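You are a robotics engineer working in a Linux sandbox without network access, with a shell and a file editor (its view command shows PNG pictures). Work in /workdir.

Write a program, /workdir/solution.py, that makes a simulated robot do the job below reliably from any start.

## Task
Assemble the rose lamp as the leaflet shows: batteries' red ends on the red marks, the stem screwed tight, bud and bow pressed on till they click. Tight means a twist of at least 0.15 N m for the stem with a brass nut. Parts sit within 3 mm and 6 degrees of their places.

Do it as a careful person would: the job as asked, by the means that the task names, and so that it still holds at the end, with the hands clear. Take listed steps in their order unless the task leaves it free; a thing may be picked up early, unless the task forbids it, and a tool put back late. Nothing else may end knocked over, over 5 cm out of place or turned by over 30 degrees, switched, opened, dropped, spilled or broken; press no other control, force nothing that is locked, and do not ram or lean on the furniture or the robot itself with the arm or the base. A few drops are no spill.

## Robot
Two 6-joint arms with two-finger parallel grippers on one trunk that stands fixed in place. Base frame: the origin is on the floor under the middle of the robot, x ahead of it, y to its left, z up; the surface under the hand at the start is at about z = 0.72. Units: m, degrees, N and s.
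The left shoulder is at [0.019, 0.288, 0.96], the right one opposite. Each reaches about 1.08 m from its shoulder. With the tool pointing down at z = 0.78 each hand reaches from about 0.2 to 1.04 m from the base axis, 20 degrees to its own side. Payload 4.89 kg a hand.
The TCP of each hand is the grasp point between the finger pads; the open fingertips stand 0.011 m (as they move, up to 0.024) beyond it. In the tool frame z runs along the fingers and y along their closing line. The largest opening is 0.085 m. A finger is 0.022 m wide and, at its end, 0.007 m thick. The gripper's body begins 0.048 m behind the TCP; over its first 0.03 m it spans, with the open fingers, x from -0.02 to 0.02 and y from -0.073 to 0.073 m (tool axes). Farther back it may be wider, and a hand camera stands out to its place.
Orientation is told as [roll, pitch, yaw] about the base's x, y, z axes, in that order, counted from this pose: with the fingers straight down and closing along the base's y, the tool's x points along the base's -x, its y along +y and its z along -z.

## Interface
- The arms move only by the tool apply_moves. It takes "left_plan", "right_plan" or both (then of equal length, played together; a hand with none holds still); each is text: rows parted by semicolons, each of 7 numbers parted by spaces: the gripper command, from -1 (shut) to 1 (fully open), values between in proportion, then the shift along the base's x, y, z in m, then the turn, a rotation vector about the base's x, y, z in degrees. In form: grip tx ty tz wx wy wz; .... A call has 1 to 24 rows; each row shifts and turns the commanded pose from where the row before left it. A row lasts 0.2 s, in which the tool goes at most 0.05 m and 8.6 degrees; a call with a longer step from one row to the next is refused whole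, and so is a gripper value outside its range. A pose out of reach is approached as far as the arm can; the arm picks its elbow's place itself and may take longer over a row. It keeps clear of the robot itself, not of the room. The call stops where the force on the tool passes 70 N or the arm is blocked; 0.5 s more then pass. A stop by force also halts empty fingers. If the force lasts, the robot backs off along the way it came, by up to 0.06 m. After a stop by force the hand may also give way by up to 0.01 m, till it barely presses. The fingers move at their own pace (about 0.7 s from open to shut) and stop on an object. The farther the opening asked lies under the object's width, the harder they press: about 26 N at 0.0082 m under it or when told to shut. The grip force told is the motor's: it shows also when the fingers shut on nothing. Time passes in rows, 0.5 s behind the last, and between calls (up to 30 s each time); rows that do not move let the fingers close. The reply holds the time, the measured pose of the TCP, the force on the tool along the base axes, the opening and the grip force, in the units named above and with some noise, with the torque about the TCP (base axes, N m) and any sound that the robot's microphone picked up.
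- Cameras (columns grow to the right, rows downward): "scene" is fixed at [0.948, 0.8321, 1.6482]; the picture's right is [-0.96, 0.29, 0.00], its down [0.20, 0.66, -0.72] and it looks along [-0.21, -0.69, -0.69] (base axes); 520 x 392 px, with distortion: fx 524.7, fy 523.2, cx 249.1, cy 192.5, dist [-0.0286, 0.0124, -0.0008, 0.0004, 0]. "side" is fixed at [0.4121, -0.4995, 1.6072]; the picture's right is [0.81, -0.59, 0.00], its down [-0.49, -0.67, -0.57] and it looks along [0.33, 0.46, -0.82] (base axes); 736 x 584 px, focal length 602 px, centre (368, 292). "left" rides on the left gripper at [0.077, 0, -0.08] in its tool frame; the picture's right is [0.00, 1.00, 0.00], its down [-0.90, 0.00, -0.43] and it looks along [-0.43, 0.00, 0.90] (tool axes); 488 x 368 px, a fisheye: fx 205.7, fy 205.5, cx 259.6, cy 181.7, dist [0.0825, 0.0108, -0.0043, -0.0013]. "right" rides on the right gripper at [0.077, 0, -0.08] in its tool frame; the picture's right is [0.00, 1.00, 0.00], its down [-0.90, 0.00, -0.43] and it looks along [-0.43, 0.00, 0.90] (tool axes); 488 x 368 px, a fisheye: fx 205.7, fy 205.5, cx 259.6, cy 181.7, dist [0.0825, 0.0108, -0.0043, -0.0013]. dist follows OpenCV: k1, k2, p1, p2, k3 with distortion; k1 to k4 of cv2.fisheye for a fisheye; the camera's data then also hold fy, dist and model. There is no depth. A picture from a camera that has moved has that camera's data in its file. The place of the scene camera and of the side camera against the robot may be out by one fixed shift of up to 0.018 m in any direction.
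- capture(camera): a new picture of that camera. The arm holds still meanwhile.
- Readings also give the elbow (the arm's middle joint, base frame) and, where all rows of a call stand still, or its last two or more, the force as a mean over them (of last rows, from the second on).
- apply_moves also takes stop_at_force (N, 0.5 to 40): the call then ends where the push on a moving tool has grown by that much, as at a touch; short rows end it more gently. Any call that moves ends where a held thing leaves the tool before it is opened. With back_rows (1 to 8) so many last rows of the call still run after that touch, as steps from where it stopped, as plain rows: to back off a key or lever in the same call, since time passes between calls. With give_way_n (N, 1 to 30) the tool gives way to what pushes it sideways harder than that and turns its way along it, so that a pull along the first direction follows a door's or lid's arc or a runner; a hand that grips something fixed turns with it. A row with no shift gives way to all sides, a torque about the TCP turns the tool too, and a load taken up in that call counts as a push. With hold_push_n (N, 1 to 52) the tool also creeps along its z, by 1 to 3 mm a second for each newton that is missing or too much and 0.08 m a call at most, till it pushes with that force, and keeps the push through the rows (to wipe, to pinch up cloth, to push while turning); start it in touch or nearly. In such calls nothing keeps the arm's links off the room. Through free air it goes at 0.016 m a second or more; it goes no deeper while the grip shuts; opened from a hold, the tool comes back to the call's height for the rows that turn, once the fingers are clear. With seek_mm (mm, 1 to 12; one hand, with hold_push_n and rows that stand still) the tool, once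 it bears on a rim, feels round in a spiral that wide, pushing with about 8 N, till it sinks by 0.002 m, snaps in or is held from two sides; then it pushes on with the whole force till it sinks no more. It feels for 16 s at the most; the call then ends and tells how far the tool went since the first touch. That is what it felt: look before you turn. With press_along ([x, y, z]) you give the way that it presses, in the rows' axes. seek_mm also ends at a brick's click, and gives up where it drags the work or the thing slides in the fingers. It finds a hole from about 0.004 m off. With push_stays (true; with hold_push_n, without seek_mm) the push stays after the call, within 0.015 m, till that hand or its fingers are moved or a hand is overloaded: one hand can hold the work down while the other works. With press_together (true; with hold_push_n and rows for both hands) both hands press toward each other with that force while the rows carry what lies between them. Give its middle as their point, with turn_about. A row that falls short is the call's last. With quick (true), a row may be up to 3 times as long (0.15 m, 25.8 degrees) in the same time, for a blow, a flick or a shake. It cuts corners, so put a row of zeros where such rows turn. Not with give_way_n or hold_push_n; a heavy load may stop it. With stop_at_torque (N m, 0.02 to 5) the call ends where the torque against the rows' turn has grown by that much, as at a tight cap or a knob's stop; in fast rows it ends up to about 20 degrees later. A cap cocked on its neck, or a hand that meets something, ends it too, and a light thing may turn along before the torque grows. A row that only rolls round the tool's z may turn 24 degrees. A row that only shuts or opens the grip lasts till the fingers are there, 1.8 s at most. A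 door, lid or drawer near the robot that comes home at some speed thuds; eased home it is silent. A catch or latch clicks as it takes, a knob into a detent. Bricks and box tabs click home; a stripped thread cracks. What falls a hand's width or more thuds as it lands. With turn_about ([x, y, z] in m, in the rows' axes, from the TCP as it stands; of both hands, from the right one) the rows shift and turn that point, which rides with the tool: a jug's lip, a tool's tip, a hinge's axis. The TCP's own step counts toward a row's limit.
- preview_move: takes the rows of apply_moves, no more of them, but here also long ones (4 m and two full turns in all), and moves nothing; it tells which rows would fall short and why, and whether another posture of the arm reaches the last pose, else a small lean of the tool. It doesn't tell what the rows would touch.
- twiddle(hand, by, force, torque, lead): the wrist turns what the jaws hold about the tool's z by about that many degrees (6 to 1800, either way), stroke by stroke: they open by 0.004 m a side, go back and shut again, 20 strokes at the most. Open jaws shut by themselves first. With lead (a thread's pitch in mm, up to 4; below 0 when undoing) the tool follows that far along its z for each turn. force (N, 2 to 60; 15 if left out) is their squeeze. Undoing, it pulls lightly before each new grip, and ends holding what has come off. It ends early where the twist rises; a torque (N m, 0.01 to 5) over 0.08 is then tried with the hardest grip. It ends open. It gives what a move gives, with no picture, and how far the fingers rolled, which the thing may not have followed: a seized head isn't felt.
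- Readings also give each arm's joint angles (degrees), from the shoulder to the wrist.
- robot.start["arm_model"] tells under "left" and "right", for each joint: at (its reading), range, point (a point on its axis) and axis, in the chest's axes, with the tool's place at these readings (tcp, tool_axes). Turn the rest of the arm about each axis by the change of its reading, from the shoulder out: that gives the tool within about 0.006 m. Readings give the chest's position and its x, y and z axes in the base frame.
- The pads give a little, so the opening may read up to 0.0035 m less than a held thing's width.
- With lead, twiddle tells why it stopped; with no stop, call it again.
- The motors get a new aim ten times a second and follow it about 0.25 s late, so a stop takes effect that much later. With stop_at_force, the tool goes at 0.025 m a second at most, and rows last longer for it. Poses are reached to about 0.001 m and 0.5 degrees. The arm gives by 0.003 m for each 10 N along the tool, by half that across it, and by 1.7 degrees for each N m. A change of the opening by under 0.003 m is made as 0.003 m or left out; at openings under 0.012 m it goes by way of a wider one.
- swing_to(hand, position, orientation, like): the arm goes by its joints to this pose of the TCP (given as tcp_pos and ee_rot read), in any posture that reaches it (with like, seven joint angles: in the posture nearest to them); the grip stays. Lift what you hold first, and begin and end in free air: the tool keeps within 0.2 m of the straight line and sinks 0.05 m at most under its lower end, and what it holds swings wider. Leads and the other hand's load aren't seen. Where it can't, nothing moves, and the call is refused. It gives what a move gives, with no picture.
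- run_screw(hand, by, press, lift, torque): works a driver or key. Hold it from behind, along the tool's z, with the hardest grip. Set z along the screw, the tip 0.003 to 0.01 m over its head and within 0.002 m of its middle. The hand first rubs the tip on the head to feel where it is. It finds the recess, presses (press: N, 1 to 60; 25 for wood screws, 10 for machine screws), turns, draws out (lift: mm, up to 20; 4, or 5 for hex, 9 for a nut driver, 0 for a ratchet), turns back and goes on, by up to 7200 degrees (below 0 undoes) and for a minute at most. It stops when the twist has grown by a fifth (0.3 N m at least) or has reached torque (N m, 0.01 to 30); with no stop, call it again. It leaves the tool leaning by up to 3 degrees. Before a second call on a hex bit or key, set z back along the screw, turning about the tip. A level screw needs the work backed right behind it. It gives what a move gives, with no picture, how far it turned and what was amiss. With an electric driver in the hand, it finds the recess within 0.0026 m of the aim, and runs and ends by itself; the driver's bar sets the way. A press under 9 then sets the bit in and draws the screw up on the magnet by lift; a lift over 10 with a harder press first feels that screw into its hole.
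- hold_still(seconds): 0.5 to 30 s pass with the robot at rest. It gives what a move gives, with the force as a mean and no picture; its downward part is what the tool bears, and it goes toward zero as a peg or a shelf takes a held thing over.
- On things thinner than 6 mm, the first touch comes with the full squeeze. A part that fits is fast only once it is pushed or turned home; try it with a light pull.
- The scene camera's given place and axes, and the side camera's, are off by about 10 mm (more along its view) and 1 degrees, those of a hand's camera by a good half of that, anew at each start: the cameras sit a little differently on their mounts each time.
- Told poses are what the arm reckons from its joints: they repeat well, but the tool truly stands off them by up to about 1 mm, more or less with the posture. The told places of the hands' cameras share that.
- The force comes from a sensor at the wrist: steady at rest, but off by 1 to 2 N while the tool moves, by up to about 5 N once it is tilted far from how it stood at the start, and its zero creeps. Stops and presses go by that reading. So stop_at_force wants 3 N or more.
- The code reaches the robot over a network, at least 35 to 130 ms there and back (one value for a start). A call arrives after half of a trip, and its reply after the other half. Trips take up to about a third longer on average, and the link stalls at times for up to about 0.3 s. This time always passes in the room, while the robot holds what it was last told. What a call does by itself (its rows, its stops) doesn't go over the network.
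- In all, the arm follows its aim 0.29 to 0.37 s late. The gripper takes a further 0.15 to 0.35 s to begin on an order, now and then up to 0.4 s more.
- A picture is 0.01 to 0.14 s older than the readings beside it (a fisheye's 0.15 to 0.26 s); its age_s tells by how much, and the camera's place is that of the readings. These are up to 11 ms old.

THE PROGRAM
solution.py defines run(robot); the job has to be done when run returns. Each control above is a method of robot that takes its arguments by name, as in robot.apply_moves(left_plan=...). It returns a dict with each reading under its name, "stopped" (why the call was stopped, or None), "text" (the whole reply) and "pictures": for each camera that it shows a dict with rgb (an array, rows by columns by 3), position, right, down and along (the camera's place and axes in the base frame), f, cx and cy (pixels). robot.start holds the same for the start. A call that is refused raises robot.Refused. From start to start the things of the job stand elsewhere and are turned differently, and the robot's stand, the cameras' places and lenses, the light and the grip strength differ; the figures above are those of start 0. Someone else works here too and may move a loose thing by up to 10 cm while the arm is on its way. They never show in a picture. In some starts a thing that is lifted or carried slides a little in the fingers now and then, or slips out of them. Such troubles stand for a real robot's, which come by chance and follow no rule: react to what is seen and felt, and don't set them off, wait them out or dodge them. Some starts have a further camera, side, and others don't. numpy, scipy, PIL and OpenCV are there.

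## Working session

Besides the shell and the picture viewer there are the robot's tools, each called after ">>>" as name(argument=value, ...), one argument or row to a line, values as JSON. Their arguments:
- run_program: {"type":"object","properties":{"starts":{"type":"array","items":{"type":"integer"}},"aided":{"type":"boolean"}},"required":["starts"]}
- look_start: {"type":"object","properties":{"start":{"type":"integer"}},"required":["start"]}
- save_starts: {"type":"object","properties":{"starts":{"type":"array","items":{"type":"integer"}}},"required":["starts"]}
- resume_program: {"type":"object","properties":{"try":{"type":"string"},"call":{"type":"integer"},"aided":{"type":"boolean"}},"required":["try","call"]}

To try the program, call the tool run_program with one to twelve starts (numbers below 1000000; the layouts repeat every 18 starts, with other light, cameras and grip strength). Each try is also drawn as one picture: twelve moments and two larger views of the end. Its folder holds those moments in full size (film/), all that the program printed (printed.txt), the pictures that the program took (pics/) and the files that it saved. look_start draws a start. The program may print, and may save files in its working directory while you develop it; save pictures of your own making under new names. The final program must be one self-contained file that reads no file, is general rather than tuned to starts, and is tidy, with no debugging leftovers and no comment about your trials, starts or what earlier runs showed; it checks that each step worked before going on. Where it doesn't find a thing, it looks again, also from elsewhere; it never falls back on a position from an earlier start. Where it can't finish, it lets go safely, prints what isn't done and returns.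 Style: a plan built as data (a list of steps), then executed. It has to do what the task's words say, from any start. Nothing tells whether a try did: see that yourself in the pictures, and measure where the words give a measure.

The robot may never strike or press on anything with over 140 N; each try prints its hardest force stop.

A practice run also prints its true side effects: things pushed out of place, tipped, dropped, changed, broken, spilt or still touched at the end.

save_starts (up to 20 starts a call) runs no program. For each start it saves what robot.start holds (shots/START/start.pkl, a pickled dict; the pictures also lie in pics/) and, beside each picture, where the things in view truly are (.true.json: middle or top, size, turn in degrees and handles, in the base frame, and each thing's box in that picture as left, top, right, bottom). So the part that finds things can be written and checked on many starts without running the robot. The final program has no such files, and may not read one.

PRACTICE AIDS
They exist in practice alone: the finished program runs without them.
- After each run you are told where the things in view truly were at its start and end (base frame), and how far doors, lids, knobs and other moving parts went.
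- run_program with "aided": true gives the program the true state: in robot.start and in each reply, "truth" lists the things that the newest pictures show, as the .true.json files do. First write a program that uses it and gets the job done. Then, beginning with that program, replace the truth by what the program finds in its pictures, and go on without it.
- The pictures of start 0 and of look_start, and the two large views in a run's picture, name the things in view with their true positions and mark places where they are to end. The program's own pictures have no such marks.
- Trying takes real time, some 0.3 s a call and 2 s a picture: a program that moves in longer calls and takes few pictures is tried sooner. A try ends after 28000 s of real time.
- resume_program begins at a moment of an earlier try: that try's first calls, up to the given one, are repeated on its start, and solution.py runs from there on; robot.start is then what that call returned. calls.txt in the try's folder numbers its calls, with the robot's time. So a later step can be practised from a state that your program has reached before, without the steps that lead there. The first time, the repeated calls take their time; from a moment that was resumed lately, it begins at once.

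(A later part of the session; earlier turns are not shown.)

>>> run_program(
  starts=[16,52,47,48,44,41,36,39,40,43,50,51],
  aided=true,
)

```text
start 16: the simulator could not run this start; take another

start 52: the simulator could not run this start; take another

start 47: the simulator could not run this start; take another

start 48: the program ran to its end; ended at 3568 s after 1726 calls; force stops 0; side effects: none; picture: runs/045_start48/film.png
truly, at the start (base frame, m): round lamp base middle [0.8, -0.19, 0.745], turned -90.0 degrees; white battery with a red end middle [0.644, -0.151, 0.727], turned 98.0 degrees; white battery with a red end middle [0.674, -0.438, 0.727], turned 117.0 degrees; moss green cover middle [0.862, -0.328, 0.729], turned 2.0 degrees; sleeve with two leaves middle [0.925, 0.166, 0.737], turned 62.0 degrees; pale green calyx middle [0.656, 0.121, 0.728], turned -102.0 degrees; wide red petal cup middle [0.756, 0.061, 0.747], turned -91.0 degrees; narrow pink petal cup middle [0.664, -0.003, 0.739], turned -60.0 degrees; clear dome middle [0.774, -0.466, 0.813], turned 169.0 degrees; stem with a brass nut middle [0.737, -0.033, 0.742], turned -76.0 degrees; cream light bud middle [0.867, -0.1, 0.729], turned 72.0 degrees; purple rosette bow middle [0.746, -0.318, 0.732], turned -66.0 degrees; gold grooved post middle [0.785, 0.205, 0.812], turned -180.0 degrees; yellow posy middle [0.73, 0.205, 0.754], turned -90.0 degrees; white name card middle [0.67, 0.245, 0.745], turned -90.0 degrees; gold grooved post middle [0.785, 0.285, 0.812], turned -180.0 degrees
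truly, at the end (base frame, m): round lamp base middle [0.797, -0.181, 0.745], turned -113.0 degrees; white battery with a red end middle [0.771, -0.17, 0.735], turned -113.0 degrees; white battery with a red end middle [0.823, -0.191, 0.735], turned 68.0 degrees; moss green cover middle [0.798, -0.18, 0.752], turned -7.0 degrees; sleeve with two leaves middle [0.798, -0.181, 0.791], turned 135.0 degrees; pale green calyx middle [0.796, -0.183, 0.816], turned -129.0 degrees; wide red petal cup middle [0.798, -0.18, 0.839], turned -83.0 degrees; narrow pink petal cup middle [0.797, -0.18, 0.849], turned -67.0 degrees; clear dome middle [0.797, -0.179, 0.84], turned 84.0 degrees; stem with a brass nut middle [0.797, -0.181, 0.803], turned 112.0 degrees; cream light bud middle [0.797, -0.181, 0.861], turned -60.0 degrees; purple rosette bow middle [0.797, -0.179, 0.939], turned -48.0 degrees; pink flower crown middle [0.67, 0.45, 0.751], turned -90.0 degrees; white name card middle [0.67, 0.245, 0.745], turned -90.0 degrees; yellow posy middle [0.73, 0.285, 0.754], turned -90.0 degrees; folded teal t-shirt middle [0.75, -0.672, 0.751], turned -89.0 degrees
Setback at 'tighten the stem': the base turns along with the nut.
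Setback at 'tighten the stem': the base turns along with the nut.
Setback at 'tighten the stem': the base turns along with the nut.
Setback at 'tighten the stem': the base turns along with the nut.
Setback at 'tighten the stem': the base turns along with the nut.
Setback at 'tighten the stem': the base turns along with the nut.
Setback at 'press the bud on': the bud has moved.

start 44: the simulator could not run this start; take another

start 41: the simulator could not run this start; take another

start 36: the program ran to its end; ended at 2687 s after 1150 calls; force stops 0; side effects: none; picture: runs/045_start36/film.png
truly, at the start (base frame, m): round lamp base middle [0.739, -0.134, 0.745], turned -94.0 degrees; white battery with a red end middle [0.591, -0.124, 0.731], turned 165.0 degrees; white battery with a red end middle [0.592, -0.008, 0.727], turned -127.0 degrees; moss green cover middle [0.79, -0.287, 0.729], turned -92.0 degrees; sleeve with two leaves middle [0.69, 0.044, 0.747], turned -87.0 degrees; pale green calyx middle [0.661, -0.297, 0.728], turned -4.0 degrees; wide red petal cup middle [0.897, 0.222, 0.737], turned 121.0 degrees; narrow pink petal cup middle [0.765, 0.06, 0.749], turned -144.0 degrees; clear dome middle [0.664, -0.4, 0.813], turned -89.0 degrees; stem with a brass nut middle [0.847, -0.149, 0.728], turned -46.0 degrees; cream light bud middle [0.631, -0.274, 0.729], turned 118.0 degrees; purple rosette bow middle [0.78, -0.391, 0.732], turned -119.0 degrees; gold grooved post middle [0.735, 0.255, 0.812], turned -180.0 degrees; yellow posy middle [0.68, 0.255, 0.754], turned -90.0 degrees; gold grooved post middle [0.735, 0.335, 0.812], turned -180.0 degrees; white name card middle [0.62, 0.295, 0.745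], turned -90.0 degrees
truly, at the end (base frame, m): round lamp base middle [0.742, -0.135, 0.745], turned -108.0 degrees; white battery with a red end middle [0.715, -0.127, 0.735], turned -108.0 degrees; white battery with a red end middle [0.768, -0.144, 0.735], turned 72.0 degrees; moss green cover middle [0.742, -0.135, 0.752], turned -90.0 degrees; sleeve with two leaves middle [0.742, -0.135, 0.791], turned -98.0 degrees; pale green calyx middle [0.74, -0.133, 0.816], turned 146.0 degrees; wide red petal cup middle [0.742, -0.135, 0.839], turned 102.0 degrees; narrow pink petal cup middle [0.742, -0.135, 0.849], turned -153.0 degrees; clear dome middle [0.741, -0.135, 0.84], turned -49.0 degrees; stem with a brass nut middle [0.742, -0.135, 0.803], turned 4.0 degrees; cream light bud middle [0.742, -0.135, 0.861], turned -140.0 degrees; purple rosette bow middle [0.741, -0.135, 0.939], turned -107.0 degrees; pink flower crown middle [0.62, 0.5, 0.751], turned -90.0 degrees; white name card middle [0.62, 0.295, 0.745], turned -90.0 degrees; yellow posy middle [0.68, 0.335, 0.754], turned -90.0 degrees; folded teal t-shirt middle [0.7, -0.622, 0.751], turned -89.0 degrees
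Setback at 'slide the calyx on': the calyx slipped out of the fingers.

start 39: the program ran to its end; ended at 2430 s after 1073 calls; force stops 0; side effects: none; picture: runs/045_start39/film.png
truly, at the start (base frame, m): round lamp base middle [0.82, -0.01, 0.745], turned -109.0 degrees; white battery with a red end middle [0.711, -0.162, 0.727], turned 75.0 degrees; white battery with a red end middle [0.779, -0.146, 0.727], turned -129.0 degrees; moss green cover middle [0.944, -0.27, 0.729], turned -9.0 degrees; sleeve with two leaves middle [0.647, 0.045, 0.737], turned -81.0 degrees; pale green calyx middle [0.664, 0.162, 0.728], turned -175.0 degrees; wide red petal cup middle [0.774, 0.164, 0.747], turned 100.0 degrees; narrow pink petal cup middle [0.879, 0.178, 0.739], turned -43.0 degrees; clear dome middle [0.729, -0.273, 0.813], turned -87.0 degrees; stem with a brass nut middle [0.664, 0.285, 0.728], turned 156.0 degrees; cream light bud middle [0.868, 0.35, 0.729], turned 166.0 degrees; purple rosette bow middle [0.631, -0.144, 0.732], turned 159.0 degrees; gold grooved post middle [0.785, 0.355, 0.812], turned -180.0 degrees; yellow posy middle [0.73, 0.355, 0.754], turned -90.0 degrees; white name card middle [0.67, 0.395, 0.745], turned -90.0 degrees; gold grooved post middle [0.785, 0.435, 0.812], turned -180.0 degrees
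truly, at the end (base frame, m): round lamp base middle [0.821, -0.005, 0.745], turned -126.0 degrees; moss green cover middle [0.821, -0.004, 0.752], turned -58.0 degrees; sleeve with two leaves middle [0.821, -0.005, 0.791], turned -111.0 degrees; pale green calyx middle [0.819, -0.006, 0.816], turned -139.0 degrees; wide red petal cup middle [0.821, -0.004, 0.839], turned 161.0 degrees; narrow pink petal cup middle [0.821, -0.005, 0.849], turned 10.0 degrees; clear dome middle [0.822, -0.003, 0.84], turned 73.0 degrees; stem with a brass nut middle [0.821, -0.005, 0.803], turned -90.0 degrees; cream light bud middle [0.821, -0.005, 0.861], turned 71.0 degrees; purple rosette bow middle [0.822, -0.003, 0.939], turned 72.0 degrees; pink flower crown middle [0.67, 0.6, 0.751], turned -90.0 degrees; white name card middle [0.67, 0.395, 0.745], turned -90.0 degrees; yellow posy middle [0.73, 0.435, 0.754], turned -90.0 degrees; folded teal t-shirt middle [0.75, -0.522, 0.751], turned -89.0 degrees; yellow posy middle [0.73, 0.355, 0.754], turned -90.0 degrees; gold grooved post middle [0.785, 0.435, 0.812], turned -180.0 degrees
Setback at 'tighten the stem': the base turns along with the nut.
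Setback at 'tighten the stem': the base turns along with the nut.
Setback at 'tighten the stem': the base turns along with the nut.

start 40: the simulator could not run this start; take another

start 43: the program ran to its end; ended at 2736 s after 1248 calls; force stops 0; side effects: none; picture: runs/045_start43/film.png
truly, at the start (base frame, m): round lamp base middle [0.841, -0.133, 0.745], turned -86.0 degrees; white battery with a red end middle [0.723, -0.114, 0.727], turned -90.0 degrees; white battery with a red end middle [0.662, 0.011, 0.727], turned -167.0 degrees; moss green cover middle [0.852, -0.369, 0.729], turned -171.0 degrees; sleeve with two leaves middle [0.647, 0.089, 0.737], turned -28.0 degrees; pale green calyx middle [0.864, 0.063, 0.729], turned 130.0 degrees; wide red petal cup middle [0.676, 0.175, 0.737], turned 63.0 degrees; narrow pink petal cup middle [0.679, -0.077, 0.745], turned -89.0 degrees; clear dome middle [0.699, -0.357, 0.813], turned 30.0 degrees; stem with a brass nut middle [0.769, 0.098, 0.739], turned -47.0 degrees; cream light bud middle [0.701, -0.209, 0.729], turned 174.0 degrees; purple rosette bow middle [0.831, -0.244, 0.732], turned -167.0 degrees; white name card middle [0.67, 0.295, 0.745], turned -90.0 degrees; yellow posy middle [0.73, 0.255, 0.754], turned -90.0 degrees; gold grooved post middle [0.785, 0.255, 0.812], turned -180.0 degrees; yellow posy middle [0.73, 0.335, 0.754], turned -90.0 degrees
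truly, at the end (base frame, m): round lamp base middle [0.846, -0.131, 0.745], turned -104.0 degrees; white battery with a red end middle [0.819, -0.124, 0.735], turned -104.0 degrees; white battery with a red end middle [0.873, -0.138, 0.735], turned 76.0 degrees; moss green cover middle [0.846, -0.13, 0.752], turned -174.0 degrees; sleeve with two leaves middle [0.846, -0.131, 0.791], turned -35.0 degrees; pale green calyx middle [0.847, -0.129, 0.816], turned 70.0 degrees; wide red petal cup middle [0.846, -0.13, 0.839], turned 90.0 degrees; narrow pink petal cup middle [0.846, -0.131, 0.849], turned -155.0 degrees; clear dome middle [0.846, -0.129, 0.84], turned -52.0 degrees; stem with a brass nut middle [0.846, -0.131, 0.803], turned 75.0 degrees; cream light bud middle [0.846, -0.131, 0.861], turned -76.0 degrees; purple rosette bow middle [0.846, -0.129, 0.939], turned -168.0 degrees; pink flower crown middle [0.67, 0.5, 0.751], turned -90.0 degrees; white name card middle [0.67, 0.295, 0.745], turned -90.0 degrees; yellow posy middle [0.73, 0.335, 0.754], turned -90.0 degrees; folded teal t-shirt middle [0.75, -0.622, 0.751], turned -89.0 degrees
Setback at 'tighten the stem': the base turns along with the nut.
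Setback at 'slide the pink cup on': the pink cup was not found.
Setback at 'slide the pink cup on': the pink cup was not found.
Setback at 'press the bud on': the bud has slid in the fingers.

start 50: the simulator could not run this start; take another

start 51: the program ran to its end; ended at 2463 s after 1104 calls; force stops 0; side effects: rl calyx on the floor; picture: runs/045_start51/film.png
truly, at the start (base frame, m): round lamp base middle [0.745, -0.16, 0.745], turned -89.0 degrees; white battery with a red end middle [0.578, -0.247, 0.727], turned 68.0 degrees; white battery with a red end middle [0.844, -0.15, 0.727], turned 124.0 degrees; moss green cover middle [0.852, -0.349, 0.729], turned 8.0 degrees; sleeve with two leaves middle [0.711, 0.016, 0.747], turned -68.0 degrees; pale green calyx middle [0.617, 0.055, 0.728], turned 45.0 degrees; wide red petal cup middle [0.837, 0.198, 0.737], turned 19.0 degrees; narrow pink petal cup middle [0.613, 0.175, 0.739], turned 101.0 degrees; clear dome middle [0.652, -0.397, 0.813], turned -128.0 degrees; stem with a brass nut middle [0.908, 0.219, 0.729], turned 95.0 degrees; cream light bud middle [0.668, -0.096, 0.729], turned 10.0 degrees; purple rosette bow middle [0.685, -0.276, 0.732], turned -84.0 degrees; gold grooved post middle [0.735, 0.255, 0.812], turned -180.0 degrees; yellow posy middle [0.68, 0.255, 0.754], turned -90.0 degrees; gold grooved post middle [0.735, 0.335, 0.812], turned -180.0 degrees; white name card middle [0.62, 0.295, 0.745], turned -90.0 degrees
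truly, at the end (base frame, m): round lamp base middle [0.746, -0.159, 0.745], turned -108.0 degrees; white battery with a red end middle [0.719, -0.15, 0.735], turned -108.0 degrees; white battery with a red end middle [0.773, -0.167, 0.735], turned 72.0 degrees; moss green cover middle [0.746, -0.158, 0.752], turned 4.0 degrees; sleeve with two leaves middle [0.746, -0.158, 0.791], turned -129.0 degrees; wide red petal cup middle [0.837, 0.198, 0.737], turned 19.0 degrees; narrow pink petal cup middle [0.613, 0.175, 0.739], turned 101.0 degrees; clear dome middle [0.652, -0.397, 0.813], turned -128.0 degrees; stem with a brass nut middle [0.746, -0.159, 0.803], turned -30.0 degrees; cream light bud middle [0.668, -0.096, 0.729], turned 10.0 degrees; purple rosette bow middle [0.685, -0.276, 0.732], turned -84.0 degrees; pink flower crown middle [0.62, 0.5, 0.751], turned -90.0 degrees; white name card middle [0.62, 0.295, 0.745], turned -90.0 degrees; yellow posy middle [0.68, 0.335, 0.754], turned -90.0 degrees; folded teal t-shirt middle [0.7, -0.622, 0.751], turned -89.0 degrees; gold grooved post middle [0.735, 0.335, 0.812], turned -180.0 degrees
Setback at 'slide the calyx on': the calyx slipped out of the fingers.
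Setback at 'slide the calyx on': the calyx was not found.
Setback at 'slide the calyx on': the calyx was not found.
Setback at 'slide the calyx on': the calyx was not found.
Setback at 'slide the calyx on': the calyx was not found.
Setback at 'slide the calyx on': the calyx was not found.
Setback at 'slide the calyx on': the calyx was not found.
Setback at 'slide the calyx on': the calyx was not found.
Setback at 'slide the calyx on': the calyx was not found.
Setback at 'slide the calyx on': the calyx was not found.
Not done: slide the calyx on; slide the red cup on; slide the pink cup on; press the bud on; put the dome on; press the bow on.
```

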